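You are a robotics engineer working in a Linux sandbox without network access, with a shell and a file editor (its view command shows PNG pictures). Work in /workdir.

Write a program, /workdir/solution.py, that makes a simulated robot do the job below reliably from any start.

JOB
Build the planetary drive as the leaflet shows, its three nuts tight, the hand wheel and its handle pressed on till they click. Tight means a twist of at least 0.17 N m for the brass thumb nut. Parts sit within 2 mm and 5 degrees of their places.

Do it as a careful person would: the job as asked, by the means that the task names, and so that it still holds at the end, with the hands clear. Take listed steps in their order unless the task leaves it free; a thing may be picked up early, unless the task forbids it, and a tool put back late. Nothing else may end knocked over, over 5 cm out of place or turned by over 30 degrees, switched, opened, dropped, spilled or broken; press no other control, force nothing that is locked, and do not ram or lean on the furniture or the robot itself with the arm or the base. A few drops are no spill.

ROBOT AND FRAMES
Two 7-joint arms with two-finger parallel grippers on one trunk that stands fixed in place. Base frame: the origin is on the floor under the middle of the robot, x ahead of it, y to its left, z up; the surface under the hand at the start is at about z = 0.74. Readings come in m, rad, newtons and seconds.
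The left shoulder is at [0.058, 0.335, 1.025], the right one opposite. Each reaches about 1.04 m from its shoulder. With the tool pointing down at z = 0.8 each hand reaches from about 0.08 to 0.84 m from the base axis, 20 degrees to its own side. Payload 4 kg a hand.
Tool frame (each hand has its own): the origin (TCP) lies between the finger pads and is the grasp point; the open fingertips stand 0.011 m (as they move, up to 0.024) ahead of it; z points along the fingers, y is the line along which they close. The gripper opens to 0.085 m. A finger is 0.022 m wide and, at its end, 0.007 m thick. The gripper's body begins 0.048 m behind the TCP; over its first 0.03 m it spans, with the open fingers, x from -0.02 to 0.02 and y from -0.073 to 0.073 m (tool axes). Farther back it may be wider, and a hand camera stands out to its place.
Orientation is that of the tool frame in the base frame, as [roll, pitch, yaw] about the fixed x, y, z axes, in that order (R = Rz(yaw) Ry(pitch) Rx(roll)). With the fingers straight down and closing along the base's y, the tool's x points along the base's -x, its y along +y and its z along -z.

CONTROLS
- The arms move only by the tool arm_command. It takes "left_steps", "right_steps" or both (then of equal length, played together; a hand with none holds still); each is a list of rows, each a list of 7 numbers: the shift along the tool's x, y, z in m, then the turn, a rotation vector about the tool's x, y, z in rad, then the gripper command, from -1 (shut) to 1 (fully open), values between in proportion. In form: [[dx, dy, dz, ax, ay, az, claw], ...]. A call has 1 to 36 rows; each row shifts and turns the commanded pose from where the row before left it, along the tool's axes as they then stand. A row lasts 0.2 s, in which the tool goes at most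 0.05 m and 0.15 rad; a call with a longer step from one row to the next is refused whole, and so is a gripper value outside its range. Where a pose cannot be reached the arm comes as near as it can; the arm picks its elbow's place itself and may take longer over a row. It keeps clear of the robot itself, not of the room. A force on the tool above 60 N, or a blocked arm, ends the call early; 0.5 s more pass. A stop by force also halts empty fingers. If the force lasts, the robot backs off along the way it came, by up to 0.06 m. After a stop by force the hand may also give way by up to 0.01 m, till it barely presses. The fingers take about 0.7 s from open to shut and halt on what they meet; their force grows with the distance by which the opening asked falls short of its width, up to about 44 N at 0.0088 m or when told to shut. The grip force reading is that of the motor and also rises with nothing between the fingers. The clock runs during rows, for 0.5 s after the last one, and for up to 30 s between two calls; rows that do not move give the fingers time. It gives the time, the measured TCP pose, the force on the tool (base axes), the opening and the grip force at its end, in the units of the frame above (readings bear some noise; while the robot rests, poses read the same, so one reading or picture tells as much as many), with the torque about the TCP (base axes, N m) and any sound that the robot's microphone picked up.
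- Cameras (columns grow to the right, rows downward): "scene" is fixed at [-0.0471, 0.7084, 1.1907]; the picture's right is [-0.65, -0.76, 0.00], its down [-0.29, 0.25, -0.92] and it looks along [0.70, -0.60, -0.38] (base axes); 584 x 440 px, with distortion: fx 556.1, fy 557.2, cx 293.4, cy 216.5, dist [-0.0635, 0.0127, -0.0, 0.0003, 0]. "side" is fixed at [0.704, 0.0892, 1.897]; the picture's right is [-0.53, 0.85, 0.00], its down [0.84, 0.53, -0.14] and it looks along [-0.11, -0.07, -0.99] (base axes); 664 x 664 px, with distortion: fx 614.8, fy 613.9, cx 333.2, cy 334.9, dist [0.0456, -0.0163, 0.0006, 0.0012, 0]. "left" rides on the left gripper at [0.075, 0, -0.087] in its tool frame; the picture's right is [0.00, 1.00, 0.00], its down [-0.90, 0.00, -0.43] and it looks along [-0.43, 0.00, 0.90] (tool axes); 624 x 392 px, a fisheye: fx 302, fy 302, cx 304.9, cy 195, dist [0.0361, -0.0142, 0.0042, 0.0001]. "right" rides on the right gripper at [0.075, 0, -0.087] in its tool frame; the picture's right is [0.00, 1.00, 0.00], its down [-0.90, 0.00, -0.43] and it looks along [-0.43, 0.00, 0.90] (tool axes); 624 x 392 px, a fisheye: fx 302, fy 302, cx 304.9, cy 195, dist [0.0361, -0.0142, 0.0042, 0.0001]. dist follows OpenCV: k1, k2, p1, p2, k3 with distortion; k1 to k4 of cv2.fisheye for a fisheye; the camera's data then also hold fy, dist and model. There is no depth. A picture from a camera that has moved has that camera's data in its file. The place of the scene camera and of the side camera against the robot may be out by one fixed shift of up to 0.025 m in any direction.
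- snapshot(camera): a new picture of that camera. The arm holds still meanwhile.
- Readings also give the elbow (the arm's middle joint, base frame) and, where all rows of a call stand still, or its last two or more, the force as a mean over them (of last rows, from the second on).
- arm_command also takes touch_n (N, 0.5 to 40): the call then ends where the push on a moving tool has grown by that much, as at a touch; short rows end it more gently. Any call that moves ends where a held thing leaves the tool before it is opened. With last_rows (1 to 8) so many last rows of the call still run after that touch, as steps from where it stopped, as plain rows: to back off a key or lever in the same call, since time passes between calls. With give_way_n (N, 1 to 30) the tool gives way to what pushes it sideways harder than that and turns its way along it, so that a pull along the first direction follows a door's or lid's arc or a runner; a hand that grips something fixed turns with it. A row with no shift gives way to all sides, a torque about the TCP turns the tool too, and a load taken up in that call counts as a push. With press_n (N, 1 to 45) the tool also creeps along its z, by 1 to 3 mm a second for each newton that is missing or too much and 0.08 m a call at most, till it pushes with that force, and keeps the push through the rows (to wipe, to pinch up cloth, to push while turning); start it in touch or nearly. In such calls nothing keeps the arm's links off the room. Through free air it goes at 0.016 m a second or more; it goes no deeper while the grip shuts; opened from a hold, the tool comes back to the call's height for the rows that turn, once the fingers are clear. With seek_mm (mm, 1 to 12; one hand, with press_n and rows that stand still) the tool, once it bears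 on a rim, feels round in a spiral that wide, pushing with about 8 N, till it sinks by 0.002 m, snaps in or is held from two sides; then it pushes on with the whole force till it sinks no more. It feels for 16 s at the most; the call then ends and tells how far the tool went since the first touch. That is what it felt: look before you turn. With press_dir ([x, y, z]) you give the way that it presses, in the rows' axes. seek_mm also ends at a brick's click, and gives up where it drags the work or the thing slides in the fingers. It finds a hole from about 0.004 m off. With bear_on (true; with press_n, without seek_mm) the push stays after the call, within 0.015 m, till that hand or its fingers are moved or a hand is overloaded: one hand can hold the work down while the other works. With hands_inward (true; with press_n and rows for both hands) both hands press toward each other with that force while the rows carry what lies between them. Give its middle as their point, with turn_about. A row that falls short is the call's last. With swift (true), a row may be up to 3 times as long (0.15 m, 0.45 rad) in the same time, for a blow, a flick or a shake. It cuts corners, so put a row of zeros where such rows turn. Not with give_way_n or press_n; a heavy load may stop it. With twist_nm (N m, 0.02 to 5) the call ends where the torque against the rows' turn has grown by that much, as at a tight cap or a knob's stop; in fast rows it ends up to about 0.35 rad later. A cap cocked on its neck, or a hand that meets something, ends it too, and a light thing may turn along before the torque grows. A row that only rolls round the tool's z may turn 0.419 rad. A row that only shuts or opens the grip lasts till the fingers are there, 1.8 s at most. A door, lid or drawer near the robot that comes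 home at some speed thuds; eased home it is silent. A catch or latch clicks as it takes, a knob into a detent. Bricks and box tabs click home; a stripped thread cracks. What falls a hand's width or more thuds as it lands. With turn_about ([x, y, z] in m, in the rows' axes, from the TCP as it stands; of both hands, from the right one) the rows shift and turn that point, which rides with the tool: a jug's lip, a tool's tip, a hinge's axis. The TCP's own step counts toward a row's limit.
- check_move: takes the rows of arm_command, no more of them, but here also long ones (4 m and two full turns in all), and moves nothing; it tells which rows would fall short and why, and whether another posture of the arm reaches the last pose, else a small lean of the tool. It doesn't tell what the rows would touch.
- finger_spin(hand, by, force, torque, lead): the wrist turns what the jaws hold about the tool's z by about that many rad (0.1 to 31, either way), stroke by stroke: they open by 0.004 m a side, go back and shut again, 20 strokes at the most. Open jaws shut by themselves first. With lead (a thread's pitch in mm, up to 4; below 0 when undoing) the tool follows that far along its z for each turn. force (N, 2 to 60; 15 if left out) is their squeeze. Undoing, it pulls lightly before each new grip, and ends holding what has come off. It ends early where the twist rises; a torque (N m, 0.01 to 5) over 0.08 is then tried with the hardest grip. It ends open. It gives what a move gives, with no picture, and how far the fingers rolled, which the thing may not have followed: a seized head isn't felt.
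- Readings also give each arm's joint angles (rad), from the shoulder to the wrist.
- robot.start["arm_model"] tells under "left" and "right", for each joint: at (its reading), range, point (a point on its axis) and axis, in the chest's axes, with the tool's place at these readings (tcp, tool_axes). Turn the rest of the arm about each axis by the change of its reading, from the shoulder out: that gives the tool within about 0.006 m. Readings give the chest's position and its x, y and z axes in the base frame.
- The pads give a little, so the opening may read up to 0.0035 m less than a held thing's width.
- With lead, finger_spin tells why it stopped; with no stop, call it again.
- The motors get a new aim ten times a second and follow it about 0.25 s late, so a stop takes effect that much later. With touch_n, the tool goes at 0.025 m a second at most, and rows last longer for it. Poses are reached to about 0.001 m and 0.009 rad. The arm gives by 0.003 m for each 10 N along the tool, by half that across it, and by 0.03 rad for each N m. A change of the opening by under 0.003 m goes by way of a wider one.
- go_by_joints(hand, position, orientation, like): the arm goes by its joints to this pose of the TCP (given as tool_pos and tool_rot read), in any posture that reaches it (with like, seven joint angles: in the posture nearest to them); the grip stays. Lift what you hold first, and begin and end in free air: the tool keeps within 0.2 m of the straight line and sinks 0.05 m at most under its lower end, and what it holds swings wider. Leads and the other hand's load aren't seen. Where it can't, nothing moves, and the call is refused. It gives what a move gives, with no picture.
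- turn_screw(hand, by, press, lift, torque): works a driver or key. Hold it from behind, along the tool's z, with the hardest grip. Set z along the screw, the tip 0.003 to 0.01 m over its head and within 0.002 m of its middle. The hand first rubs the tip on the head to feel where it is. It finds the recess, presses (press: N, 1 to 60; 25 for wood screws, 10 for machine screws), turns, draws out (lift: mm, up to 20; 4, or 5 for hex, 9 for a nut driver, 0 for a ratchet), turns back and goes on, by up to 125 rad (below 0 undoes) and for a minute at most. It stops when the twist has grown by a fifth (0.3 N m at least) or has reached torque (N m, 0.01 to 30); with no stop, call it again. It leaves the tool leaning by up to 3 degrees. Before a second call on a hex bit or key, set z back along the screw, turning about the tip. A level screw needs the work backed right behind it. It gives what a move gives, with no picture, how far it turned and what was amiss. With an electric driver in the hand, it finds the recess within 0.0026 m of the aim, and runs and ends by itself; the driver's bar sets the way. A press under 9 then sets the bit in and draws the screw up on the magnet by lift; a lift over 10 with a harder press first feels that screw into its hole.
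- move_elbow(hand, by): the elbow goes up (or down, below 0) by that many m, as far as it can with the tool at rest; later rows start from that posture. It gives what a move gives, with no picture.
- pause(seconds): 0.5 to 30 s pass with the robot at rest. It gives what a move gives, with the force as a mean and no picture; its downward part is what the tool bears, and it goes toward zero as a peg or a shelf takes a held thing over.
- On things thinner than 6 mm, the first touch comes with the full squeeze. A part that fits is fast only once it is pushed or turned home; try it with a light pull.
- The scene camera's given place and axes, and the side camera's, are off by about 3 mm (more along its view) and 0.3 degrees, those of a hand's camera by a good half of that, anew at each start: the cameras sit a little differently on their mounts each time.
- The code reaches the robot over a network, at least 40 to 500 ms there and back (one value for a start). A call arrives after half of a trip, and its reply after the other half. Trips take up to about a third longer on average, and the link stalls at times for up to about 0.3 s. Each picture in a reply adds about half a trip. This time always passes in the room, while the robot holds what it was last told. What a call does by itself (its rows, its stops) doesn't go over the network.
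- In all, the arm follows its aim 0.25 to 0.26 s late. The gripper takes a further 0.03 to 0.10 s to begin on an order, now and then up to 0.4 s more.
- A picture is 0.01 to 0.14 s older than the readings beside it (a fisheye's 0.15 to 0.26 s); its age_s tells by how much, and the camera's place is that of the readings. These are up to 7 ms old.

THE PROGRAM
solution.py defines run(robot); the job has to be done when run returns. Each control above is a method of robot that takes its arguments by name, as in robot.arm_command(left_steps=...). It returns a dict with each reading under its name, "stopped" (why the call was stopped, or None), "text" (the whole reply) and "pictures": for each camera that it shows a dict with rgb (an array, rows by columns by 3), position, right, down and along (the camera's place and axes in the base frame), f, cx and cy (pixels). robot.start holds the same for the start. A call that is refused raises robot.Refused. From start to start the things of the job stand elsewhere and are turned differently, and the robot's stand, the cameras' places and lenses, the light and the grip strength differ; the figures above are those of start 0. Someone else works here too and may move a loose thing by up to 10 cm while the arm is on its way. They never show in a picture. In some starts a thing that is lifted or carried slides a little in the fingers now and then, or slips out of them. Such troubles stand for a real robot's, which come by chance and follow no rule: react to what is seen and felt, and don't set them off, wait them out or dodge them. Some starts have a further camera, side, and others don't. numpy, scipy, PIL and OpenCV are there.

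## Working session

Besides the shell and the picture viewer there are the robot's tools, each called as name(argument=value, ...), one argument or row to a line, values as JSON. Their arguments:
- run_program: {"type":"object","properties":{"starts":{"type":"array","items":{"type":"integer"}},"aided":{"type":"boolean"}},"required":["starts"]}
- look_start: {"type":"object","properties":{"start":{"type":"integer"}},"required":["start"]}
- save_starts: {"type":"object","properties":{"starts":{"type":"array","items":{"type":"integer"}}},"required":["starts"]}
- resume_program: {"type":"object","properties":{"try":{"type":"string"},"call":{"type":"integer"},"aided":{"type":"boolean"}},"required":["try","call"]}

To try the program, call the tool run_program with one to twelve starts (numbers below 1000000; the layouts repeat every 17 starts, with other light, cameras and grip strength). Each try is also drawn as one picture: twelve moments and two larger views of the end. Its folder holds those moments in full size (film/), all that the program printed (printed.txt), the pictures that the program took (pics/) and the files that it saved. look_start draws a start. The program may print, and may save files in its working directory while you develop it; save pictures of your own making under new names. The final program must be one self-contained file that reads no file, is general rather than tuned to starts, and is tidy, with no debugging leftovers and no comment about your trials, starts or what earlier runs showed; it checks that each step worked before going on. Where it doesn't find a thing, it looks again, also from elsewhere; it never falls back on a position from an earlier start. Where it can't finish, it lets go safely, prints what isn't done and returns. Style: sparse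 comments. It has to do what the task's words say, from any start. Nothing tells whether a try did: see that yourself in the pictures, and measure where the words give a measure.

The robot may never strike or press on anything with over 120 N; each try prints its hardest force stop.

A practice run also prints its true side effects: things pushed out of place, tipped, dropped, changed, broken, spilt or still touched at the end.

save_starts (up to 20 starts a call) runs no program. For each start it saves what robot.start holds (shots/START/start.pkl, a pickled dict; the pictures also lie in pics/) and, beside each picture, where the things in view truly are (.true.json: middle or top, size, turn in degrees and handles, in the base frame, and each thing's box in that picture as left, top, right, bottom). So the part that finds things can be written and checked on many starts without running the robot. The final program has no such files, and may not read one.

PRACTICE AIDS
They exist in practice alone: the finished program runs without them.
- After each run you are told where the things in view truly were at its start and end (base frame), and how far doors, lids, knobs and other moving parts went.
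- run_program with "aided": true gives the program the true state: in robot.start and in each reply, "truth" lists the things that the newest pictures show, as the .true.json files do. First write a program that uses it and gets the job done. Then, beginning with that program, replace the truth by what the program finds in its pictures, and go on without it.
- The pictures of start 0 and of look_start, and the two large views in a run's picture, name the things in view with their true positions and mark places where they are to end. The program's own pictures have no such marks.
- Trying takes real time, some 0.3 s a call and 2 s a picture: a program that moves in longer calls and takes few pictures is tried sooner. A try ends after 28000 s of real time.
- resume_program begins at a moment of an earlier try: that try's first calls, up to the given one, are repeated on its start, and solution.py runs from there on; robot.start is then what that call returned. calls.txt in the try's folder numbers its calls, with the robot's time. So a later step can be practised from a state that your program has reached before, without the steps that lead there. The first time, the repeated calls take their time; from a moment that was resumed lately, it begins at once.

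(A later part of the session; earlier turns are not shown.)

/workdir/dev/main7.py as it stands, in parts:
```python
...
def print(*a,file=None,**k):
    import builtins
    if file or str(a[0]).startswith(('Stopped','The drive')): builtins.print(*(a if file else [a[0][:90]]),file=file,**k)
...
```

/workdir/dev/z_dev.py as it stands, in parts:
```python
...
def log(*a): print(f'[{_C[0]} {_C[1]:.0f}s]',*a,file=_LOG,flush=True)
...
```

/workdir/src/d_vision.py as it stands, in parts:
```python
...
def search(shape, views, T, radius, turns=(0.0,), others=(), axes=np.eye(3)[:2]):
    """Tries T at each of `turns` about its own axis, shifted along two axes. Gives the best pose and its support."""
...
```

```bash
cd /workdir; cat src/i_hand.py src/j_job.py
```

```text
# ---------------------------------------------------------------- taking, carrying and setting down

class Handler(Bench):
    def arm_costs(self):
        return [(arm, 0 if arm is self.active else 1.5) for arm in self.arms]

    def plan_direct(self, part, target):
        """(cost, (arm, grasp)) for taking the part to the target in one grip."""
        return best_grasp(self.arm_costs(), part, SLIGHT, self.obstacles(part),
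                          lambda arm, H: target.best(arm, H, part.pose @ H)[0])

    def free_spots(self, part):
        points = self.obstacles(part)
        spots = np.mgrid[self.base.place[0] - 300:self.base.place[0] - 60:20, -240:330:20].reshape(2, -1).T
        room = cKDTree(points[::3, :2]).query(spots)[0] - part.shape.radius
        cost = np.linalg.norm(spots - self.base.place[:2] + [150, 0], axis=1) + 8 * np.maximum(55 - room, 0)
        spots = spots[np.argsort(cost)][room[np.argsort(cost)] > 20][:40:4]
        across = np.array([not part.standing, 0.0, 0.0])
        return [Target(part.width, alike('nut', upright(*spot, TABLE))[::2], 20, points, across=across) for spot in spots]

    def plan_relay(self, part):
        """(cost, (arm, grasp)) for moving the part to a spot that is handier."""
        spots = self.free_spots(part)
        return best_grasp(self.arm_costs(), part, STEEP, self.obstacles(part),
                          lambda arm, H: self.best_spot(arm, H, part.pose @ H, spots)[0])

    @staticmethod
    def best_spot(arm, grasp, start, spots):
        for rank, spot in enumerate(spots):
            cost, goal = spot.best(arm, grasp, start)
            if goal is not None:
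                return cost + 0.3 * rank, goal
        return np.inf, None

    def fetch(self, kind, target):
        """Takes a part of this kind in a grip that serves for the target. Gives the arm that holds it."""
        for _ in range(6):
            parts = [p for p in self.loose if p.kind == kind]
            if not parts:
                raise Trouble(f'no {kind} in sight')
            plans = [(*self.plan_direct(p, target), p) for p in parts]
            cost, choice, part = min(plans, key=lambda plan: plan[0])
            log('direct', [float(round(p[0], 1)) for p in plans])
            if cost > 9:
                plans = [(*self.plan_relay(p), p) for p in parts]
                relay = min(plans, key=lambda plan: plan[0])
                log('relay', [float(round(p[0], 1)) for p in plans])
                if relay[0] + 6 < cost:
                    if self.pick(relay[2], *relay[1]):
                        self.set_down(relay[1][0])
                    continue
            if choice is None:
                self.stand_up(part)
            elif self.pick(part, *choice):
                return choice[0]
        raise Trouble(f'the {kind} stays out of reach')

    def pick(self, part, arm, grasp):
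        """False where a close look shows the part turned so far that the grip has to be planned anew."""
        T, before = part.pose @ grasp, part.pose
        log('pick', part.kind, arm.side, np.round(part.place), 'yaw', round(arm.yaw_and_lean(T)[0], 2), 'lean', round(np.degrees(leaning(T) / 15)))
        self.travel(arm, self.clear_above(arm, shifted(T, max(30, part.shape.height - 5) * UP), 12), opening=85)
        if not self.sight(part, [arm.look()]):
            raise Trouble(f'the {part.kind} is not where it was')
        turn = yaw_of(inverse(before) @ part.pose)
        if PERIOD[part.kind] > TOOTH and abs(turn) > 0.1:
            return False
        T = part.pose @ upright(0, 0, 0, -turn * (PERIOD[part.kind] == TOOTH)) @ grasp
        depth = TABLE + part.shape.height - hand_corners(T, part.width)[:, 2].min()
        self.seize(part, arm, T, UP * np.clip(depth + 4, 12, 22))
        return True

    def seize(self, part, arm, T, lead):
        """Comes down to T shifted by `lead`, goes on to T, grips the part and lifts it."""
        start, way = shifted(T, lead), lead / np.linalg.norm(lead)
        arm.move(arm.leaned(shifted(start, (arm.aim[2, 3] - start[2, 3]) * UP)), opening=part.width + SPARE, rest=1)
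        arm.move(start)
        arm.settle(start, 1.2, 2)
        arm.move(shifted(arm.aim, way * (way @ (T - arm.tool)[:3, 3])), touch_n=5)
        if way @ (arm.tool - T)[:3, 3] > 2.5 and arm.reply['stopped']:
            raise Trouble(f'the fingers met something over the {part.kind}')
        arm.grip(0)
        log(f'  gripped {arm.opening:.1f} err {np.round(arm.tool[:3, 3] - T[:3, 3], 1)} F {arm.force} G {arm.squeeze}')
        if not -4 - 2 * (not part.standing) < arm.opening - part.width < 2:
            raise Trouble(f'the {part.kind} is not between the fingers')
        hold = inverse(arm.tool) @ part.pose
        pad = apply(inverse(arm.tool) @ T, [0, 0, fingertip(part.width)])
        square = rot(np.cross(hold[:3, 2], hold[:3, 2] * [1, 0, 1]))
        arm.held, arm.hold = part, frame(pad * [1, 0, 1], square) @ shifted(hold, -pad)
        self.lift(arm, 25)

    def stand_up(self, part):
        """Turns a fallen part upright, or as near to it as one grip allows, onto a free spot."""
        choice = best_waist_grip(self.arm_costs(), part, self.obstacles(part))[1]
        if choice is None:
            raise Trouble(f'no way to grip the {part.kind}')
        arm, T, part.width, lead = choice
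        log('stand up', part.kind, arm.side, np.round(part.place), f'tilt {np.degrees(tilt_of(part.pose)):.0f} wound {arm.wound(T):.1f} lean {np.degrees(leaning(T) / 15):.0f} width', part.width)
        self.travel(arm, self.clear_above(arm, shifted(T, lead + 10 * UP), 8), part.width + SPARE)
        self.seize(part, arm, T, lead)
        self.set_down(arm)

    def stand_all_up(self):
        for _ in range(6):
            fallen = [p for p in self.loose if not p.standing]
            if not fallen:
                return
            self.stand_up(fallen[0])
        raise Trouble(f'the {fallen[0].kind} does not stay upright')

    def free_hand(self):
        """Leaves the working hand empty and clear of the work."""
        arm = self.active
        if arm.has_lost():
            self.loose.remove(arm.held)
            arm.held = None
        elif not arm.held and arm.asked < arm.opening - 1:
            arm.grip(min(arm.opening + 8, 85))
        if arm.tool[2, 3] < TABLE + 150:
            self.lift(arm, 35)
        if arm.held:
            self.set_down(arm)

    def lift(self, arm, by):
        if not arm.move(arm.leaned(shifted(arm.aim, by * UP)), speed=120):
            raise arm.was_stopped()
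        arm.trim()

    def check_hold(self, arm):
        """Measures how the part lies in the fingers."""
        part, view = arm.held, arm.look()
        if arm.has_lost():
            raise Trouble(f'the {part.kind} has slipped out')
        if part.kind == 'wheel':
            arm.hold = inverse(arm.tool) @ face_pin([view], arm.tool @ arm.hold)[0]
        T = arm.tool @ arm.hold
        turns = np.arange(-5, 6) * min(0.05, 1.5 / part.shape.radius) * bool(PERIOD[part.kind])
        axes = np.array([arm.tool[:3, 1], np.cross(arm.tool[:3, 1], T[:3, 2])])
        found = search(part.shape, [view], T, 4, np.unique(turns), axes=axes)[0]
        spin = 0.05 * bool(PERIOD[part.kind])
        fixed = fit_in_hand(part.shape, view, arm.hold, [1, 0.5, 0, 0, 0, spin])
        moved = fit_in_hand(part.shape, view, inverse(arm.tool) @ found, [1, 0.5, 0, 0, 0, spin])
        free = fit_in_hand(part.shape, view, max(fixed, moved, key=lambda f: f[1])[0], [1, 0.5, 1, 0.002, 0.03, spin])
        log('  hold', *(f'{name} {np.round(hold[:3, 3] - arm.hold[:3, 3], 1)} {np.round(np.degrees(rotvec(hold[:3, :3] @ arm.hold[:3, :3].T)), 1)} {score:.2f};' for name, (hold, score) in (('fixed', fixed), ('moved', moved), ('free', free))))
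        fixed = moved if moved[1] > fixed[1] + 0.03 else fixed
        hold, score = free if part.kind in ('ring', 'bridge') or free[1] > fixed[1] + 0.08 else fixed
        if score > 0.3:
            arm.hold = hold

    def release(self, arm, pose):
        part = arm.held
        arm.grip(part.width + 6)
        part.pose, part.width, arm.held = pose, GRIPS[part.kind][1], None
        return part

    def set_down(self, arm):
        part, needed, standing = arm.held, upright_pitch(arm.hold), arm.held.standing
        spots = self.free_spots(part)
        for limit in np.radians([58, 50, 42, 34, 20]):
            grasp = resting(part, arm.hold, np.clip(needed, -limit, limit))
            goal = self.best_spot(arm, grasp, arm.aim, spots)[1]
            if goal is not None and arm.can_follow(goal @ grasp):
                break
        else:
            raise Trouble(f'no room to set down the {part.kind}')
        T = goal @ grasp
        log('set down at', np.round(goal[:3, 3]), f'needed {np.degrees(needed):.0f} limit {np.degrees(limit):.0f} wound {arm.wound(T):.1f}')
        self.travel(arm, shifted(T, 12 * UP))
        arm.move(shifted(arm.aim, -UP * (arm.tool[2, 3] - T[2, 3] + 0.5)), touch_n=3)
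        pose = arm.tool @ arm.hold
        log('  down', np.round(arm.tool[:3, 3] - T[:3, 3], 1), arm.reply['stopped'], arm.reply[arm.side + '_joint angles'])
        self.release(arm, upright(*pose[:2, 3], TABLE, yaw_of(pose)) if standing else shifted(pose, UP))
        self.lift(arm, apply(pose, part.shape.skin)[:, 2].max() - TABLE + 15)
        if not standing:
            self.look_round(self.circle(part.middle, 170), part.middle, 90)


# ---------------------------------------------------------------- the job

NUT_SEAT, THREAD, THREAD_LENGTH, FIRST_TURN = 87.4, 1.0, 6.2, 0.9
CARRIER_YAW, WHEEL_YAW = np.pi / 3, -np.pi / 2
FASTENED = ('nut', 'wheel', 'handle')
# A part that lands on a rim is tried again this far to the side.
ASIDE = (0 * UP, 0 * UP, *polar(1.3, np.pi / 3 * np.array([0, 2, 4, 1, 3, 5])))


class Step:
    """`seat` gives the part's place. It first touches `rise` above that, and the hand lets go `short` above it."""

    def __init__(self, kind, seat, rise, put, finish=None, short=0.0):
        self.kind, self.seat, self.rise, self.put, self.finish, self.short = kind, seat, rise, put, finish, short


class Job(Handler):
    def seat(self, height, radius=0.0, angle=0.0, yaw=0.0):
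        return self.base.pose @ upright(*polar(radius, angle)[:2], height, yaw)

    def inward(self, T):
        return (self.base.place - T[:3, 3]) * [1, 1, 0] / PIN_CIRCLE

    def carrier(self):
        return [p for p in self.built if 'carrier' in p.kind][-1]

    def planets(self):
        return [p for p in self.built[self.built.index(self.carrier()):] if p.kind == 'planet']

    def carrier_turn(self):
        """How far the uppermost carrier is turned from where the leaflet has it."""
        return wrap(yaw_of(inverse(self.base.pose) @ self.carrier().pose) - CARRIER_YAW, THIRD)

    def steps(self):
        def planet(height, spoke):
            a = CARRIER_YAW + self.carrier_turn() + spoke
            return self.seat(height, PIN_CIRCLE - 0.6, a, -2 * a - TOOTH / 2)

        def sun(height):
            nominal = CARRIER_YAW + 4 * self.carrier_turn()
            planets = [inverse(self.base.pose) @ p.pose for p in self.planets()]
            wanted = np.array([2 * np.arctan2(T[1, 3], T[0, 3]) - yaw_of(T) + TOOTH / 2 for T in planets])
            return self.seat(height, yaw=nominal + np.angle(np.exp(12j * (wanted - nominal)).sum()) / 12)

        def stage(height):
            return [Step('ring', lambda: self.seat(height), 94.5 - height, self.slide_on),
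                    *(Step('planet', lambda a=a: planet(height, a), 16.5, self.mesh) for a in SPOKES)]

        return [
            Step('bearing', lambda: self.seat(9), 7.5, self.slide_on),
            Step('pulley carrier', lambda: self.seat(10.5, yaw=CARRIER_YAW), 5.5, self.slide_on),
            *stage(30.2),
            Step('sun carrier', lambda: sun(30.2), 13.5, self.mesh),
            *stage(55.2),
            Step('sun', lambda: sun(55.2), 13.5, self.mesh, self.set_train),
            Step('bridge', lambda: self.seat(80.4), 25, self.slide_on),
            Step('bearing', lambda: self.seat(82.9), 22.5, self.slide_on, self.push_home, short=8.5),
            *(Step('nut', lambda a=a: self.seat(NUT_SEAT, STUD_CIRCLE, a), 9, self.start_thread, self.screw_down,
                   short=THREAD_LENGTH) for a in SPOKES),
            Step('wheel', lambda: self.seat(96.3, yaw=WHEEL_YAW), 8.5, self.press_on),
            Step('handle', lambda: self.built[-1].pose @ upright(WHEEL_PIN, 0, 12), 15, self.press_on)]

    def target(self, step):
        kind, seat = step.kind, step.seat()
        return Target(GRIPS[kind][1], alike(kind, shifted(seat, step.short * UP)), step.rise - step.short,
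                      self.obstacles(*self.loose), FIRST_TURN * (kind == 'nut'), self.inward(seat) * (kind == 'planet'))

    def fit(self, step):
        self.stand_all_up()
        target = self.target(step)
        arm = self.fetch(step.kind, target)
        goal = target.best(arm, shifted(inverse(arm.hold), 1.5 * UP), arm.aim)[1]
        if goal is None:
            raise Trouble(f'the {step.kind} cannot be brought to its place in this grip')
        for aside in ASIDE:
            self.bring(arm, shifted(goal, aside), target.rise)
            if step.put(arm, shifted(goal, aside)):
                break
            log('  ASIDE after', np.round(aside, 1))
        else:
            raise Trouble(f'the {step.kind} does not go into its place')
        part = self.release(arm, goal if step.kind == 'nut' else shifted(goal, -step.short * UP))
        self.loose.remove(part)
        self.built.append(part)
        if not self.inspect(arm) and step.kind not in FASTENED:
            self.built.pop()
            raise Trouble(f'the {part.kind} is not seated')

    def bring(self, arm, goal, rise):
        """Brings the held part just over where it first touches, `rise` above the goal."""
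        part = arm.held
        self.travel(arm, shifted(goal, (rise + 10) * UP) @ inverse(arm.hold))
        self.check_hold(arm)
        T = shifted(goal, (rise + 3) * UP) @ inverse(arm.hold)
        if not arm.move(T, speed=100):
            raise Trouble(f'the {part.kind} met something on the way down')
        holes = polar(STUD_CIRCLE, np.array(SPOKES)) if part.kind in ('ring', 'bridge') else [[0, 0, 0]]
        arm.settle(T, 0.5, points=apply(arm.hold, holes))
        log(f'  over seat: yaw {arm.yaw_and_lean(T)[0]:.2f} lean {np.degrees(leaning(T) / 15):.0f}', where(arm, goal))

    @staticmethod
    def above(arm, goal):
        return (arm.tool @ arm.hold)[2, 3] - goal[2, 3]

    def lower(self, arm, goal, force, beyond=4.0):
        arm.move(shifted(arm.aim, -UP * (self.above(arm, goal) + beyond)), touch_n=force)
        log('  lowered', where(arm, goal))
        if arm.has_lost():
            raise Trouble(f'the {arm.held.kind} has slipped out')

    def slide_on(self, arm, goal):
        self.lower(arm, goal, 10, 0.0 if arm.held.kind == 'bearing' and self.built else 4.0)
        return self.above(arm, goal) < 1.7

    def mesh(self, arm, goal):
        """Lowers a gear lightly, as the carriers tip easily. Where its teeth land on others, it is turned a little."""
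        for turn in (0, 0.13, -0.13, 0.26):
            if turn:
                by = 0.7 * self.inward(goal) + UP * (self.above(arm, goal) + 2)
                T = shifted(goal @ upright(0, 0, 0, turn), by) @ inverse(arm.hold)
                arm.move(T, speed=100)
                arm.settle(T, 0.6, 2)
            self.lower(arm, goal, 4, 0.0)
            if self.above(arm, goal) > 11.5:
                self.lower(arm, goal, 4, 0.0)
            if self.above(arm, goal) < 6:
                return True
        raise Trouble(f'the {arm.held.kind} does not mesh')

    def press_on(self, arm, goal):
        """Presses till the part clicks, but no further where it has landed on the rim."""
        for force in (12, 16, 20):
            self.lower(arm, goal, force, 10)
            if arm.heard('click', 'snap'):
                return True
            if self.above(arm, goal) > 5:
                break
        return False

    def start_thread(self, arm, goal):
        """Gives the nut a first turn and pulls lightly to feel whether the thread has taken."""
        self.lower(arm, goal, 5)
        arm.move(shifted(arm.aim, -1.5 * UP))
        arm.turn(inverse(arm.hold), FIRST_TURN, THREAD)
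        log('  turned', where(arm, goal))
        arm.move(shifted(arm.aim, 14 * UP), touch_n=6)
        log('  pulled', where(arm, goal))
        return self.above(arm, goal) < 2

    def inspect(self, arm):
        """Draws back from the last part built and tells whether it is seen in its place."""
        part = self.built[-1]
        self.lift(arm, max(TABLE + 135, part.place[2] + part.shape.height + 25) - (arm.aim[2, 3] - 24))
        arm.move(opening=85, rest=4)
        views = [arm.look()]
        seated = self.seated(part, views)
        if seated or part.kind == 'planet':
            self.follow_train(views)
        return seated

    def seated(self, part, views):
        if part.kind == 'wheel':
            part.pose = face_pin(views, part.pose)[0]
        elif PERIOD[part.kind] == TOOTH:
            part.pose = upright(*part.place, yaw_of(locate(part.kind, views, part.pose, 1.5, self.around(part))[0]))
        spread = 1, 1, 1, 0, 0, 0.1 * bool(PERIOD[part.kind])
        pose, score = fit_pose(part.shape, views, part.pose, spread, others=self.around(part))
        log(f'  built {part.kind} {np.round(pose[:3, 3] - part.place, 2)} yaw {np.degrees(yaw_of(inverse(part.pose) @ pose)):.1f} score {score:.2f}')
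        if part.kind == 'wheel':
            part.pose = part.pose @ upright(0, 0, 0, yaw_of(inverse(part.pose) @ pose))
        return score > 0.35 and np.linalg.norm(pose[:3, 3] - part.place) < 2.5

    def around(self, *without):
        return [(p.shape, p.pose) for p in [self.base] + self.built if p not in without]

    def follow_train(self, views):
        """The carrier turns freely; this finds how it and its planets stand now."""
        if len(self.built) < 2 or any(p.kind == 'bridge' for p in self.built):
            return
        carrier, planets = self.carrier(), self.planets()
        best = 0.0, 0.0
        for turn in (0, -0.1, 0.1, -0.2, 0.2):
            swing = self.base.pose @ upright(0, 0, 0, turn) @ inverse(self.base.pose)
            others = self.around(carrier, *planets) + [(p.shape, swing @ p.pose) for p in planets]
            pose, score = fit_pose(carrier.shape, views, swing @ carrier.pose, (1, 1, 0, 0, 0, 0.1), others=others)
            best = max(best, (score - 0.1 * abs(turn), yaw_of(inverse(carrier.pose) @ pose)))
        if best[0] > 0.25:
            self.turn_train(best[1])
        log(f'  carrier by {np.degrees(best[1]):.1f} to {np.degrees(self.carrier_turn()):.1f} score {best[0]:.2f}')
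        if len(planets) == 3:
            found = [locate('planet', views, p.pose, 2.5, self.around(p)) for p in planets]
            arms = np.array([T[:2, 3] @ [1, 1j] for T, _ in found]), np.array([p.place[:2] @ [1, 1j] for p in planets])
            log('  planets', np.round([s for _, s in found], 2))
            if min(score for _, score in found) > 0.3:
                self.turn_train(np.angle(np.vdot(arms[1] - arms[1].mean(), arms[0])))
                for planet, (T, _) in zip(planets, found):
                    planet.pose = upright(*planet.place, yaw_of(T))
            log(f'  carrier to {np.degrees(self.carrier_turn()):.1f}')

    def turn_train(self, angle):
        swing = self.base.pose @ upright(0, 0, 0, angle) @ inverse(self.base.pose)
        for part in self.built[self.built.index(self.carrier()):]:
            if part.kind != 'ring':
                part.pose = swing @ part.pose @ upright(0, 0, 0, angle * {'planet': -3, 'sun': 3}.get(part.kind, 0))

    def stroke(self, part, place, level):
        """The arm, the grasp, and the first and last yaw of the widest clockwise sweep in which it can hold the part."""
        points, best = self.obstacles(part), (0,)
        for arm, penalty in self.arm_costs():
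            yaws = arm.bearing(place) + arm.sign * np.arange(0.2, 5.15, 0.1)[::-arm.sign]
            for pitch in np.radians([0, 9, -9, 14, -14]):
                grasp, count = grasp_at((level - 7 * abs(pitch)) * UP, 0, pitch, part.width), 0
                for i, yaw in enumerate(yaws):
                    T = upright(*place, yaw) @ grasp
                    count = count + 1 if arm.reaches(T) and clearance(T, part.width + SPARE, points) > 2 else 0
                    if count > best[0] + penalty:
                        best = count, arm, grasp, yaws[i - count + 1], yaw
                if best[0] == len(yaws):
                    break
        if best[0] < 5:
            raise Trouble(f'no room to turn the {part.kind}')
        return best[1:]

    def reach_down(self, arm, T, opening):
        self.travel(arm, shifted(T, 22 * UP), opening)
        arm.settle(shifted(T, 22 * UP), 1.0, 2)
        return arm.move(shifted(arm.aim, -UP * (arm.tool[2, 3] - T[2, 3])), touch_n=5)

    def set_train(self):
        """Turns the sun gear till the planets stand between the studs, as on the leaflet."""
        sun = self.built[-1]
        for _ in range(3):
            if abs(self.carrier_turn()) < 0.035:
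                return
            arm, grasp, first, last = self.stroke(sun, sun.place, 28)
            angle = np.clip(4 * self.carrier_turn() + 0.05 * np.sign(self.carrier_turn()), last - first, first - last)
            yaw = np.clip(arm.yaw_and_lean(arm.aim)[0], last + max(angle, 0), first + min(angle, 0))
            self.reach_down(arm, upright(*sun.place, yaw) @ grasp, sun.width + SPARE)
            arm.grip(sun.width - 5)
            before = arm.yaw_and_lean(arm.tool)[0]
            arm.turn(grasp, angle, twist_nm=0.15)
            self.turn_train((arm.yaw_and_lean(arm.tool)[0] - before) / 4)
            arm.grip(sun.width + SPARE)
            self.inspect(arm)
        if abs(self.carrier_turn()) > 0.06:
            raise Trouble('the planets do not come to stand between the studs')

    def push_home(self):
        """The ribs keep the fingers from taking the bearing all the way, so their tips push it."""
        poses = [self.seat(0, yaw=yaw) @ grasp_at((self.built[-1].place[2] - TABLE + 7.8) * UP, 0, pitch, 14)
                 for pitch in (0, 0.1, -0.1) for yaw in np.pi / 6 + np.arange(6) * np.pi / 3]
        _, (arm, T) = cheapest([(penalty + leaning(T) + turning(arm, arm.aim, T), (arm, T))
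                                for arm, penalty in self.arm_costs() for T in poses if arm.reaches(T)], lambda *_: 0)
        self.reach_down(arm, shifted(T, 3 * UP), 14)
        arm.move(shifted(arm.aim, -UP * (arm.tool[2, 3] - T[2, 3] + 6)), touch_n=12)
        high = arm.tool[2, 3] - T[2, 3]
        log('  pushed', np.round(arm.tool[:3, 3] - T[:3, 3], 1), arm.force)
        self.lift(arm, 35)
        if high > 2:
            raise Trouble('the bearing does not go down')

    def screw_down(self):
        nut, floor = self.built[-1], TABLE + NUT_SEAT
        arm, grasp, first, last = self.stroke(nut, [*nut.place[:2], floor], 9.0)
        log('  strokes', arm.side, round(leaning(grasp) / 15, 2), first, last)

        def poise(yaw):
            if abs(arm.yaw_and_lean(arm.aim)[0] - yaw) > 0.02:
                arm.turn(grasp, arm.yaw_and_lean(arm.aim)[0] - yaw)
            arm.settle(upright(*nut.place[:2], max(nut.place[2] - 1, floor), yaw) @ grasp, 1.0, 4, height=1.2)

        def tighten(torque):
            poise((first + last) / 2 + 0.2)
            arm.read(self.robot.finger_spin(hand=arm.side, by=0.8, lead=THREAD, force=60, torque=torque))
            arm.aim, arm.asked = arm.tool, nut.width + SPARE
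            return arm.stopped_by('twist')

        self.reach_down(arm, upright(*nut.place, first) @ grasp, nut.width + SPARE)
        pinch = 4.5
        for _ in range(int(50 / (first - last)) + 3):
            poise(first)
            arm.grip(nut.width - pinch)
            if arm.opening < nut.width - 2.5:
                raise Trouble('the nut is not between the fingers')
            pinch = np.clip(pinch * 19 / max(arm.squeeze, 1), 4.5, 12)
            free = arm.turn(grasp, first - last, THREAD * (nut.place[2] > floor + 1.5), twist_nm=0.1)
            nut.pose = shifted(nut.pose, UP * THREAD * (arm.yaw_and_lean(arm.tool)[0] - first) / (2 * np.pi))
            log(f'  stroke at {nut.place[2] - floor:.2f} tool {(arm.tool @ inverse(grasp))[2, 3] - floor:.1f} w {arm.opening:.1f} F {arm.force} G {arm.squeeze}')
            arm.grip(nut.width + SPARE)
            left = nut.place[2] - floor
            if (not free or left < -0.5) and tighten(0.18):
                break
        else:
            raise Trouble('the nut does not get tight')
        log(f'  tight at {left:.2f}')
        if left > 2.5:
            raise Trouble('the nut jams above its seat')
        # For a margin; a weak grip slips before it gets there.
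        tighten(0.25)
        nut.pose = upright(*nut.place[:2], floor)
        self.inspect(arm)

    def adopt(self, step, views):
        """Takes a part that is missing as built where it has fallen into its place."""
        part = Part(step.kind, step.seat())
        if self.seated(part, views) and colour_match(part.kind, views, part.pose) > 0.4:
            self.built.append(part)
            self.follow_train(views)

    def recover(self, step, tries):
        """Looks over the place where something went wrong. `step` is the one still to be fitted, if any."""
        centre = apply(self.active.tool, [0, 0, 24])
        self.free_hand()
        views = self.circle(centre, 170)
        if apart(centre, self.base.place) < 120:
            self.follow_train(views)
            if step and step.kind == 'handle':
                self.seated(self.built[-1], views)
            if step and step.kind in self.missing() and step.kind not in FASTENED:
                self.adopt(step, views)
        self.look_round(views, centre)
        if self.missing():
            self.comb((0, 70, -70)[tries % 3])

    def attempt(self, step):
        count = len(self.built)
        for tries in range(8):
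            try:
                if tries:
                    self.recover(step if len(self.built) == count else None, tries)
                elif self.missing() and not self.built:
                    self.comb(70)
                if len(self.built) == count:
                    self.fit(step)
                return step.finish and step.finish()
            except Exception as trouble:
                log('TROUBLE', trouble if isinstance(trouble, Trouble) else _tb.format_exc())
                print(f'{step.kind}: {trouble}')
        raise Trouble(f'the {step.kind} could not be fitted')

    def withdraw(self):
        """Lets go of whatever is held and takes the hand clear."""
        for _ in range(3 * bool(self.active)):
            try:
                self.free_hand()
                return self.park(self.active)
            except Exception as trouble:
                print(f'withdrawing: {trouble}')


def run(robot):
    job = Job(robot)
    steps = job.steps()
    try:
        job.survey()
        while steps:
            job.attempt(steps[0])
            steps.pop(0)
        print('The drive is built.')
    except Exception as trouble:
        log(_tb.format_exc())
        print(f'Stopped: {trouble}. Not done: {", ".join(step.kind for step in steps)}.')
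    job.withdraw()
```

```bash
cd /workdir; ls runs/039_start141; grep -n "" runs/039_start141/log.txt | tail -90 | cut -c1-230
```

```text
calls.txt
film
film.png
log.txt
pics
printed.txt
solution.py
state_00.pkl
state_01.pkl
state_02.pkl
state_03.pkl
state_04.pkl
state_05.pkl
state_06.pkl
state_07.pkl
state_08.pkl
state_09.pkl
state_10.pkl
state_11.pkl
state_12.pkl
state_13.pkl
state_14.pkl
state_15.pkl
state_16.pkl
state_17.pkl
w_001.pkl
w_002.pkl
w_003.pkl
w_004.pkl
w_005.pkl
w_006.pkl
w_007.pkl
w_008.pkl
w_009.pkl
w_010.pkl
w_011.pkl
w_012.pkl
w_013.pkl
w_014.pkl
w_015.pkl
w_016.pkl
w_017.pkl
w_018.pkl
w_019.pkl
w_020.pkl
w_021.pkl
w_022.pkl
w_023.pkl
w_024.pkl
w_025.pkl
w_026.pkl
w_027.pkl
w_028.pkl
w_029.pkl
w_030.pkl
w_031.pkl
w_032.pkl
w_033.pkl
w_034.pkl
w_035.pkl
w_036.pkl
w_037.pkl
w_038.pkl
w_039.pkl
w_040.pkl
w_041.pkl
w_042.pkl
w_043.pkl
w_044.pkl
w_045.pkl
w_046.pkl
w_047.pkl
w_048.pkl
w_049.pkl
w_050.pkl
w_051.pkl
w_052.pkl
w_053.pkl
w_054.pkl
w_055.pkl
w_056.pkl
w_057.pkl
w_058.pkl
w_059.pkl
w_060.pkl
w_061.pkl
w_062.pkl
w_063.pkl
w_064.pkl
w_065.pkl
w_066.pkl
w_067.pkl
w_068.pkl
w_069.pkl
w_070.pkl
w_071.pkl
w_072.pkl
w_073.pkl
w_074.pkl
w_075.pkl
w_076.pkl
w_077.pkl
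w_078.pkl
w_079.pkl
w_080.pkl
w_081.pkl
w_082.pkl
w_083.pkl
w_084.pkl
w_085.pkl
w_086.pkl
w_087.pkl
w_088.pkl
w_089.pkl
w_090.pkl
w_091.pkl
w_092.pkl
w_093.pkl
385:[511 910s]    (look 91 right) [ 1.   0.9  0.9  1.2 -0.6  1.2 -1. ]
386:[511 910s]   built nut [ 0.18 -0.1  -0.06] yaw 0.0 score 0.59
387:[511 910s]   strokes left 0.0 4.447723201524515 -0.45227679847548646
388:[518 928s]   stroke at 5.55 tool 5.2 w 23.3 F [-0.8 -3.5  1.7] G 14.7
389:[522 941s]   stroke at 4.76 tool 3.6 w 23.8 F [-3.  -2.9  0.7] G 24.9
390:[527 955s]   stroke at 3.98 tool 3.2 w 23.8 F [-0.7  0.8  1.7] G 17.0
391:[531 968s]   stroke at 3.20 tool 2.1 w 23.3 F [ 3.3  0.1 -0.4] G 19.9
392:[536 981s]   stroke at 2.42 tool 1.6 w 24.0 F [-3.9 -0.7  0.3] G 21.0
393:[541 995s]   stroke at 1.64 tool 1.1 w 23.7 F [ 0.2 -0.1  0.4] G 16.3
394:[545 1007s]   stroke at 0.86 tool -0.8 w 23.1 F [-0.8 -0.6  0. ] G 20.3
395:[550 1019s]    ! arm_command ['stopped in row 8 (left hand): the torque grew by the amount asked; the commanded pose is now the measured one']
396:[550 1019s]   stroke at 0.40 tool 0.0 w 23.4 F [-0.2 -0.6  0.4] G 15.8
397:[553 1034s]    ! finger_spin ['fingers rolled: 0.017', 'strokes: 2', 'stopped: the twist at the wrist rose to the torque asked for']
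398:[553 1034s]   tight at 0.40
399:[555 1048s]    ! finger_spin ['fingers rolled: 0.017', 'strokes: 2', 'stopped: the twist at the wrist rose to the torque asked for']
400:[558 1051s]    (look 92 left) [ 0.7  1.   0.2  0.8 -0.2  1.4  0.5]
401:[558 1051s]   built nut [ 0.24 -0.44  0.93] yaw 0.0 score 0.61
402:[558 1051s] STATE 17 call 558
403:[558 1051s] ===== 17 wheel
404:[558 1051s] direct [2.1]
405:[558 1051s] pick wheel right [ 496. -403.  740.] yaw -4.06 lean 0
406:[561 1059s]    (look 93 right) [ 2.3 -0.9  2.2  1.9  0.9  0.9 -1.5]
407:[561 1059s]   seen wheel [0.3 0.  0. ] score 0.62 colour 1.00
408:[565 1065s]   gripped 53.8 err [-0.2  0.1 -0. ] F [ 0.4 -0.4 -0.3] G 43.1
409:[567 1070s]    ! arm_command ['right hand out of reach, approached as far as the arm can: row 14 (row 14: joint 1 at its end (1 is at the shoulder); short by 0.019 m and 0.035 rad)']
410:[567 1070s] TROUBLE the right hand was stopped: out of reach
411:[568 1071s]    ! arm_command ['right hand out of reach, approached as far as the arm can: row 1 (row 1: joint 1 at its end (1 is at the shoulder); short by 0.011 m and 0.0 rad)']
412:[568 1071s] TROUBLE the right hand was stopped: out of reach
413:[569 1071s]    ! check_move ['right hand would fall short: row 2 (row 2: joint 1 at its end (1 is at the shoulder); short by 0.075 m and 0.157 rad; another posture of the arm reaches the last pose)']
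414:[570 1071s]    ! check_move ['right hand would fall short: row 2 (row 2: joint 1 at its end (1 is at the shoulder); short by 0.075 m and 0.157 rad; another posture of the arm reaches the last pose)']
415:[571 1071s]    ! check_move ['right hand would fall short: row 2 (row 2: joint 1 at its end (1 is at the shoulder); short by 0.075 m and 0.157 rad; another posture of the arm reaches the last pose)']
416:[572 1071s]    ! check_move ['right hand would fall short: row 2 (row 2: joint 1 at its end (1 is at the shoulder); short by 0.075 m and 0.157 rad; another posture of the arm reaches the last pose)']
417:[573 1071s]    ! check_move ['right hand would fall short: row 2 (row 2: joint 1 at its end (1 is at the shoulder); short by 0.075 m and 0.157 rad; another posture of the arm reaches the last pose)']
418:[573 1071s] TROUBLE no room to set down the wheel
419:[574 1071s]    ! check_move ['right hand would fall short: row 2 (row 2: joint 1 at its end (1 is at the shoulder); short by 0.075 m and 0.157 rad; another posture of the arm reaches the last pose)']
420:[575 1071s]    ! check_move ['right hand would fall short: row 2 (row 2: joint 1 at its end (1 is at the shoulder); short by 0.075 m and 0.157 rad; another posture of the arm reaches the last pose)']
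421:[576 1071s]    ! check_move ['right hand would fall short: row 2 (row 2: joint 1 at its end (1 is at the shoulder); short by 0.075 m and 0.157 rad; another posture of the arm reaches the last pose)']
422:[577 1071s]    ! check_move ['right hand would fall short: row 2 (row 2: joint 1 at its end (1 is at the shoulder); short by 0.075 m and 0.157 rad; another posture of the arm reaches the last pose)']
423:[578 1071s]    ! check_move ['right hand would fall short: row 2 (row 2: joint 1 at its end (1 is at the shoulder); short by 0.075 m and 0.157 rad; another posture of the arm reaches the last pose)']
424:[578 1071s] TROUBLE no room to set down the wheel
425:[579 1071s]    ! check_move ['right hand would fall short: row 2 (row 2: joint 1 at its end (1 is at the shoulder); short by 0.075 m and 0.157 rad; another posture of the arm reaches the last pose)']
426:[580 1071s]    ! check_move ['right hand would fall short: row 2 (row 2: joint 1 at its end (1 is at the shoulder); short by 0.075 m and 0.157 rad; another posture of the arm reaches the last pose)']
427:[581 1071s]    ! check_move ['right hand would fall short: row 2 (row 2: joint 1 at its end (1 is at the shoulder); short by 0.075 m and 0.157 rad; another posture of the arm reaches the last pose)']
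428:[582 1071s]    ! check_move ['right hand would fall short: row 2 (row 2: joint 1 at its end (1 is at the shoulder); short by 0.075 m and 0.157 rad; another posture of the arm reaches the last pose)']
429:[583 1071s]    ! check_move ['right hand would fall short: row 2 (row 2: joint 1 at its end (1 is at the shoulder); short by 0.075 m and 0.157 rad; another posture of the arm reaches the last pose)']
430:[583 1071s] TROUBLE no room to set down the wheel
431:[584 1071s]    ! check_move ['right hand would fall short: row 2 (row 2: joint 1 at its end (1 is at the shoulder); short by 0.075 m and 0.157 rad; another posture of the arm reaches the last pose)']
432:[585 1071s]    ! check_move ['right hand would fall short: row 2 (row 2: joint 1 at its end (1 is at the shoulder); short by 0.075 m and 0.157 rad; another posture of the arm reaches the last pose)']
433:[586 1071s]    ! check_move ['right hand would fall short: row 2 (row 2: joint 1 at its end (1 is at the shoulder); short by 0.075 m and 0.157 rad; another posture of the arm reaches the last pose)']
434:[587 1071s]    ! check_move ['right hand would fall short: row 2 (row 2: joint 1 at its end (1 is at the shoulder); short by 0.075 m and 0.157 rad; another posture of the arm reaches the last pose)']
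435:[588 1071s]    ! check_move ['right hand would fall short: row 2 (row 2: joint 1 at its end (1 is at the shoulder); short by 0.075 m and 0.157 rad; another posture of the arm reaches the last pose)']
436:[588 1071s] TROUBLE no room to set down the wheel
437:[589 1071s]    ! check_move ['right hand would fall short: row 2 (row 2: joint 1 at its end (1 is at the shoulder); short by 0.075 m and 0.157 rad; another posture of the arm reaches the last pose)']
438:[590 1071s]    ! check_move ['right hand would fall short: row 2 (row 2: joint 1 at its end (1 is at the shoulder); short by 0.075 m and 0.157 rad; another posture of the arm reaches the last pose)']
439:[591 1071s]    ! check_move ['right hand would fall short: row 2 (row 2: joint 1 at its end (1 is at the shoulder); short by 0.075 m and 0.157 rad; another posture of the arm reaches the last pose)']
440:[592 1071s]    ! check_move ['right hand would fall short: row 2 (row 2: joint 1 at its end (1 is at the shoulder); short by 0.075 m and 0.157 rad; another posture of the arm reaches the last pose)']
441:[593 1071s]    ! check_move ['right hand would fall short: row 2 (row 2: joint 1 at its end (1 is at the shoulder); short by 0.075 m and 0.157 rad; another posture of the arm reaches the last pose)']
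442:[593 1071s] TROUBLE no room to set down the wheel
443:[594 1071s]    ! check_move ['right hand would fall short: row 2 (row 2: joint 1 at its end (1 is at the shoulder); short by 0.075 m and 0.157 rad; another posture of the arm reaches the last pose)']
444:[595 1071s]    ! check_move ['right hand would fall short: row 2 (row 2: joint 1 at its end (1 is at the shoulder); short by 0.075 m and 0.157 rad; another posture of the arm reaches the last pose)']
445:[596 1071s]    ! check_move ['right hand would fall short: row 2 (row 2: joint 1 at its end (1 is at the shoulder); short by 0.075 m and 0.157 rad; another posture of the arm reaches the last pose)']
446:[597 1071s]    ! check_move ['right hand would fall short: row 2 (row 2: joint 1 at its end (1 is at the shoulder); short by 0.075 m and 0.157 rad; another posture of the arm reaches the last pose)']
447:[598 1071s]    ! check_move ['right hand would fall short: row 2 (row 2: joint 1 at its end (1 is at the shoulder); short by 0.075 m and 0.157 rad; another posture of the arm reaches the last pose)']
448:[598 1071s] TROUBLE no room to set down the wheel
449:[598 1071s] Traceback (most recent call last):
450:  File "solution.py", line 1950, in run
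451:    job.attempt(steps[0])
452:    ~~~~~~~~~~~^^^^^^^^^^
453:  File "solution.py", line 2017, in _attempt2
454:    dump(self,f'{len(self.built):02d}'); log('=====',len(self.built),step.kind); return _attempt(self,step)
455:                                                                                        ~~~~~~~~^^^^^^^^^^^
456:  File "solution.py", line 1932, in attempt
457:    raise Trouble(f'the {step.kind} could not be fitted')
458:<run_path>.Trouble: the wheel could not be fitted
459:
460:[599 1071s]    ! check_move ['right hand would fall short: row 2 (row 2: joint 1 at its end (1 is at the shoulder); short by 0.075 m and 0.157 rad; another posture of the arm reaches the last pose)']
461:[600 1071s]    ! check_move ['right hand would fall short: row 2 (row 2: joint 1 at its end (1 is at the shoulder); short by 0.075 m and 0.157 rad; another posture of the arm reaches the last pose)']
462:[601 1071s]    ! check_move ['right hand would fall short: row 2 (row 2: joint 1 at its end (1 is at the shoulder); short by 0.075 m and 0.157 rad; another posture of the arm reaches the last pose)']
463:[602 1071s]    ! check_move ['right hand would fall short: row 2 (row 2: joint 1 at its end (1 is at the shoulder); short by 0.075 m and 0.157 rad; another posture of the arm reaches the last pose)']
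464:[603 1071s]    ! check_move ['right hand would fall short: row 2 (row 2: joint 1 at its end (1 is at the shoulder); short by 0.075 m and 0.157 rad; another posture of the arm reaches the last pose)']
465:[604 1071s]    ! check_move ['right hand would fall short: row 2 (row 2: joint 1 at its end (1 is at the shoulder); short by 0.075 m and 0.157 rad; another posture of the arm reaches the last pose)']
466:[605 1071s]    ! check_move ['right hand would fall short: row 2 (row 2: joint 1 at its end (1 is at the shoulder); short by 0.075 m and 0.157 rad; another posture of the arm reaches the last pose)']
467:[606 1071s]    ! check_move ['right hand would fall short: row 2 (row 2: joint 1 at its end (1 is at the shoulder); short by 0.075 m and 0.157 rad; another posture of the arm reaches the last pose)']
468:[607 1071s]    ! check_move ['right hand would fall short: row 2 (row 2: joint 1 at its end (1 is at the shoulder); short by 0.075 m and 0.157 rad; another posture of the arm reaches the last pose)']
469:[608 1071s]    ! check_move ['right hand would fall short: row 2 (row 2: joint 1 at its end (1 is at the shoulder); short by 0.075 m and 0.157 rad; another posture of the arm reaches the last pose)']
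470:[609 1071s]    ! check_move ['right hand would fall short: row 2 (row 2: joint 1 at its end (1 is at the shoulder); short by 0.075 m and 0.157 rad; another posture of the arm reaches the last pose)']
471:[610 1071s]    ! check_move ['right hand would fall short: row 2 (row 2: joint 1 at its end (1 is at the shoulder); short by 0.075 m and 0.157 rad; another posture of the arm reaches the last pose)']
472:[611 1071s]    ! check_move ['right hand would fall short: row 2 (row 2: joint 1 at its end (1 is at the shoulder); short by 0.075 m and 0.157 rad; another posture of the arm reaches the last pose)']
473:[612 1071s]    ! check_move ['right hand would fall short: row 2 (row 2: joint 1 at its end (1 is at the shoulder); short by 0.075 m and 0.157 rad; another posture of the arm reaches the last pose)']
474:[613 1071s]    ! check_move ['right hand would fall short: row 2 (row 2: joint 1 at its end (1 is at the shoulder); short by 0.075 m and 0.157 rad; another posture of the arm reaches the last pose)']
```

```bash
cd /workdir; cat dev/z_dev.py; grep -n "look .* right" runs/039_start141/log.txt | tail -22; tail -n +1 runs/039_start141/calls.txt | sed -n '500,512p;555,570p' | cut -c1-200
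```

```text
import pickle as _pk, base64 as _b64, time as _time, traceback as _tb
np.set_printoptions(suppress=True, linewidth=200)
_LOG=open('log.txt','w')
_C=[0,0.0]
def log(*a): print(f'[{_C[0]} {_C[1]:.0f}s]',*a,file=_LOG,flush=True)
_N=[0]
_view=Arm.view
def _view2(self,reply):
    v=_view(self,reply); _N[0]+=1; v.n=_N[0]
    _pk.dump(dict(png=cv2.imencode('.png',v.rgb)[1],f=v.focal[0],fy=v.focal[1],cx=v.centre[0],cy=v.centre[1],dist=v.dist,tool=v.tool,mount=v.mount,opening=v.opening,side=self.side,
        held=self.held and self.held.kind,hold=self.hold,parts=[(p.kind,p.pose) for p in _J[0].built+_J[0].loose+[_J[0].base] if p] if _J else []),open(f'w_{_N[0]:03d}.pkl','wb'))
    log(f'   (look {_N[0]} {self.side})',np.round(self.reply.get(self.side+'_joint angles',[0]),1))
    return v
Arm.view=_view2
_J=[]
class Spy:
    def __init__(s,r): s.r=r; s.start=r.start; s.Refused=r.Refused
    def __getattr__(s,k):
        f=getattr(s.r,k)
        def g(**kw):
            o=f(**kw); _C[0]+=1; _C[1]=o.get('time',_C[1])
            extra=[l for l in o['text'].split('\n') if not l.startswith(('time:','left_','right_','chest ')) and 'joints allow' not in l and k!='snapshot']
            if extra: log('   !',k,[e.replace('the force on the tool changed by as much as was asked; the commanded pose now lies on the row\'s line, as far along as the tool got','touch') for e in extra])
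            return o
        return g
def dump(job,name):
    st=dict(call=_C[0],base=job.base.pose,leaflet=job.leaflet,border=job.border,clutter=job.clutter.astype(np.float32),loose=[(p.kind,p.pose) for p in job.loose],built=[(p.kind,p.pose) for p in job.built],
        active=job.arms.index(job.active),arms=[(a.mount,a.aim,a.asked,job.loose.index(a.held) if a.held else None,a.hold) for a in job.arms],shoulders=[a.shoulder for a in job.arms])
    _pk.dump(st,open(f'state_{name}.pkl','wb')); log('STATE',name,'call',_C[0])
def restore(robot,blob):
    st=_pk.loads(_b64.b64decode(blob))
    job=Job(robot); _C[0]=st['call']
    job.base=Part('base',st['base']); job.leaflet=st['leaflet']; job.border=st['border']; job.clutter=st['clutter']
    job.loose=[Part(*p) for p in st['loose']]; job.built=[Part(*p) for p in st['built']]; job.active=job.arms[st['active']]
    for a,(m,aim,asked,held,hold) in zip(job.arms,st['arms']):
        a.mount,a.aim,a.asked,a.hold=m,aim,asked,hold; a.held=None if held is None else job.loose[held]
        if np.linalg.norm(a.aim[:3,3]-a.tool[:3,3])>6 or np.abs(a.aim-a.tool)[:3,:3].max()>0.03: log('DIVERGED',a.side,np.round(a.aim-a.tool,2)[:3].ravel()); a.aim=a.tool
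    return job
_send=Arm.send
def _send2(self,rows,**o):
    want=self.aim
    for r in rows: want=want@frame(1000*np.array(r[:3]),rot(r[3:6]))
    ok=_send(self,rows,**o)
    if VERBOSE: log('      .',self.side[0],len(rows),o or '',np.round(self.tool[:3,3]-want[:3,3],1),np.round(1000*rotvec(self.tool[:3,:3]@want[:3,:3].T)),'F',self.force,'w',round(self.opening,1))
    return ok
Arm.send=_send2
VERBOSE=False
def where(arm, goal):
    E = arm.tool @ arm.hold
    return f'{np.round(E[:3, 3] - goal[:3, 3], 2)} rot {np.round(np.degrees(rotvec(E[:3, :3] @ goal[:3, :3].T)), 1)} F {arm.force} w {arm.opening:.1f}'

Arm.force=property(lambda s:np.array(s.reply[s.side+'_force']))
219:[221 359s]    (look 62 right) [ 0.4  1.2  0.5  0.6 -0.5  1.4 -1.1]
222:[228 368s]    (look 63 right) [ 0.7  1.   0.5  0.8 -0.4  1.4 -1. ]
226:[234 375s]    (look 64 right) [ 0.7  1.   0.5  0.7 -0.4  1.5 -1. ]
233:[236 379s]    (look 65 right) [ 0.5  0.9  0.5  1.3 -0.4  1.  -0.8]
236:[243 388s]    (look 66 right) [ 0.8  0.9  0.6  1.1 -0.5  1.2 -1.7]
240:[249 395s]    (look 67 right) [ 0.8  0.9  0.7  1.  -0.5  1.3 -1.7]
247:[251 400s]    (look 68 right) [ 0.5  1.3  0.4  0.4 -0.3  1.5 -0.3]
250:[258 408s]    (look 69 right) [ 0.6  0.9  0.3  1.1 -0.3  1.2  0.1]
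254:[264 416s]    (look 70 right) [ 0.6  0.9  0.3  1.  -0.3  1.2  0.1]
263:[266 420s]    (look 71 right) [ 0.2  0.7  0.3  1.5 -0.2  0.9  0.7]
266:[274 431s]    (look 72 right) [ 0.6  1.   0.3  0.9 -0.2  1.3  0.1]
270:[283 440s]    (look 73 right) [ 0.6  0.9  0.3  0.9 -0.2  1.4  0.2]
311:[346 529s]    (look 81 right) [ 0.2  1.1  0.5  0.9 -0.5  1.2 -0.3]
314:[354 539s]    (look 82 right) [ 0.6  1.2  0.6  0.5 -0.5  1.6 -0.9]
321:[363 550s]    (look 83 right) [ 0.6  1.2  0.7  0.4 -0.6  1.6 -1.8]
342:[417 713s]    (look 85 right) [ 0.1  1.3  0.6  0.3 -0.5  1.5 -0.7]
345:[426 725s]    (look 86 right) [ 0.9  1.   0.7  1.  -0.5  1.3 -0.9]
353:[438 739s]    (look 87 right) [ 0.9  1.1  0.8  0.8 -0.6  1.5 -1.8]
374:[495 890s]    (look 89 right) [ 0.4  1.3  0.6  0.4 -0.5  1.3 -0.2]
377:[502 899s]    (look 90 right) [ 0.9  0.8  0.7  1.4 -0.5  0.9 -0.1]
385:[511 910s]    (look 91 right) [ 1.   0.9  0.9  1.2 -0.6  1.2 -1. ]
406:[561 1059s]    (look 93 right) [ 2.3 -0.9  2.2  1.9  0.9  0.9 -1.5]
500 896.2 s arm_command
501 899.4 s arm_command
502 899.5 s snapshot
503 900.5 s arm_command
504 901.9 s arm_command
505 902.8 s arm_command
506 904.9 s arm_command
507 906.0 s arm_command
508 907.1 s arm_command
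509 908.2 s arm_command
510 910.2 s arm_command
511 910.4 s snapshot
512 914.3 s arm_command
555 1048.2 s finger_spin
556 1049.2 s arm_command
557 1051.3 s arm_command
558 1051.4 s snapshot
559 1056.3 s arm_command
560 1059.4 s arm_command
561 1059.6 s snapshot
562 1061.0 s arm_command
563 1061.8 s arm_command
564 1063.3 s arm_command
565 1064.9 s arm_command
566 1066.1 s arm_command
567 1070.2 s arm_command
568 1071.1 s arm_command
569 1071.2 s check_move
570 1071.4 s check_move
```

```bash
cd /workdir; python - <<'E'
import re,glob,numpy as np
rows=[]
for f in sorted(glob.glob('runs/03[3-9]_*/log.txt')):
    for l in open(f):
        m=re.search(r'\(look (\d+) (\w+)\) \[(.*)\]',l)
        if m:
            q=list(map(float,m.group(3).split()))
            rows.append((f,m.group(2),int(m.group(1)),q))
print(len(rows))
for side in('left','right'):
    Q=np.array([r[3] for r in rows if r[1]==side])
    print(side,len(Q))
    for p in (0,0.2,1,5,50,95,99,99.8,100): print(p,np.round(np.percentile(Q,p,axis=0),1))
for r in rows:
    if abs(r[3][0])>1.4 or r[3][1]<0.0 or abs(r[3][2])>1.7: print(r)
E
```

```text
3158
left 1775
0 [-1.1  0.1 -1.9  0.2 -0.8  0.5 -2.1]
0.2 [-0.9  0.1 -1.7  0.2 -0.6  0.6 -2. ]
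1 [-0.8  0.2 -1.4  0.2 -0.6  0.6 -1.8]
5 [-0.4  0.4 -1.   0.3 -0.5  0.8 -1.5]
50 [ 0.3  0.9 -0.2  1.1  0.1  1.3  0.7]
95 [0.8 1.2 0.6 1.8 0.8 1.6 2.9]
99 [1.  1.3 0.7 2.1 1.2 1.7 3. ]
99.8 [1.2 1.4 0.8 2.2 1.3 1.7 3. ]
100 [1.5 1.4 0.9 2.2 1.6 1.8 3.1]
right 1383
0 [-0.8 -0.9 -1.5  0.2 -1.   0.3 -2.2]
0.2 [-0.7  0.2 -1.4  0.2 -0.9  0.4 -2. ]
1 [-0.5  0.3 -1.2  0.3 -0.7  0.6 -1.9]
5 [-0.3  0.5 -0.9  0.3 -0.6  0.8 -1.7]
50 [0.5 1.  0.  0.9 0.  1.3 0. ]
95 [0.9 1.3 0.7 1.9 0.7 1.6 2.9]
99 [1.1 1.3 0.9 2.1 0.9 1.7 3. ]
99.8 [1.2 1.3 1.  2.2 1.1 1.7 3. ]
100 [2.3 1.4 2.2 2.4 1.2 1.7 3.1]
('runs/036_start119/log.txt', 'left', 210, [-0.9, 1.2, -1.8, 2.0, 1.2, 1.6, 1.8])
('runs/036_start119/log.txt', 'left', 247, [-0.5, 1.3, -1.9, 2.0, 1.2, 1.7, 1.8])
('runs/036_start120/log.txt', 'left', 51, [1.5, 0.6, 0.9, 1.7, -0.5, 1.1, -1.0])
('runs/039_start141/log.txt', 'right', 93, [2.3, -0.9, 2.2, 1.9, 0.9, 0.9, -1.5])
```

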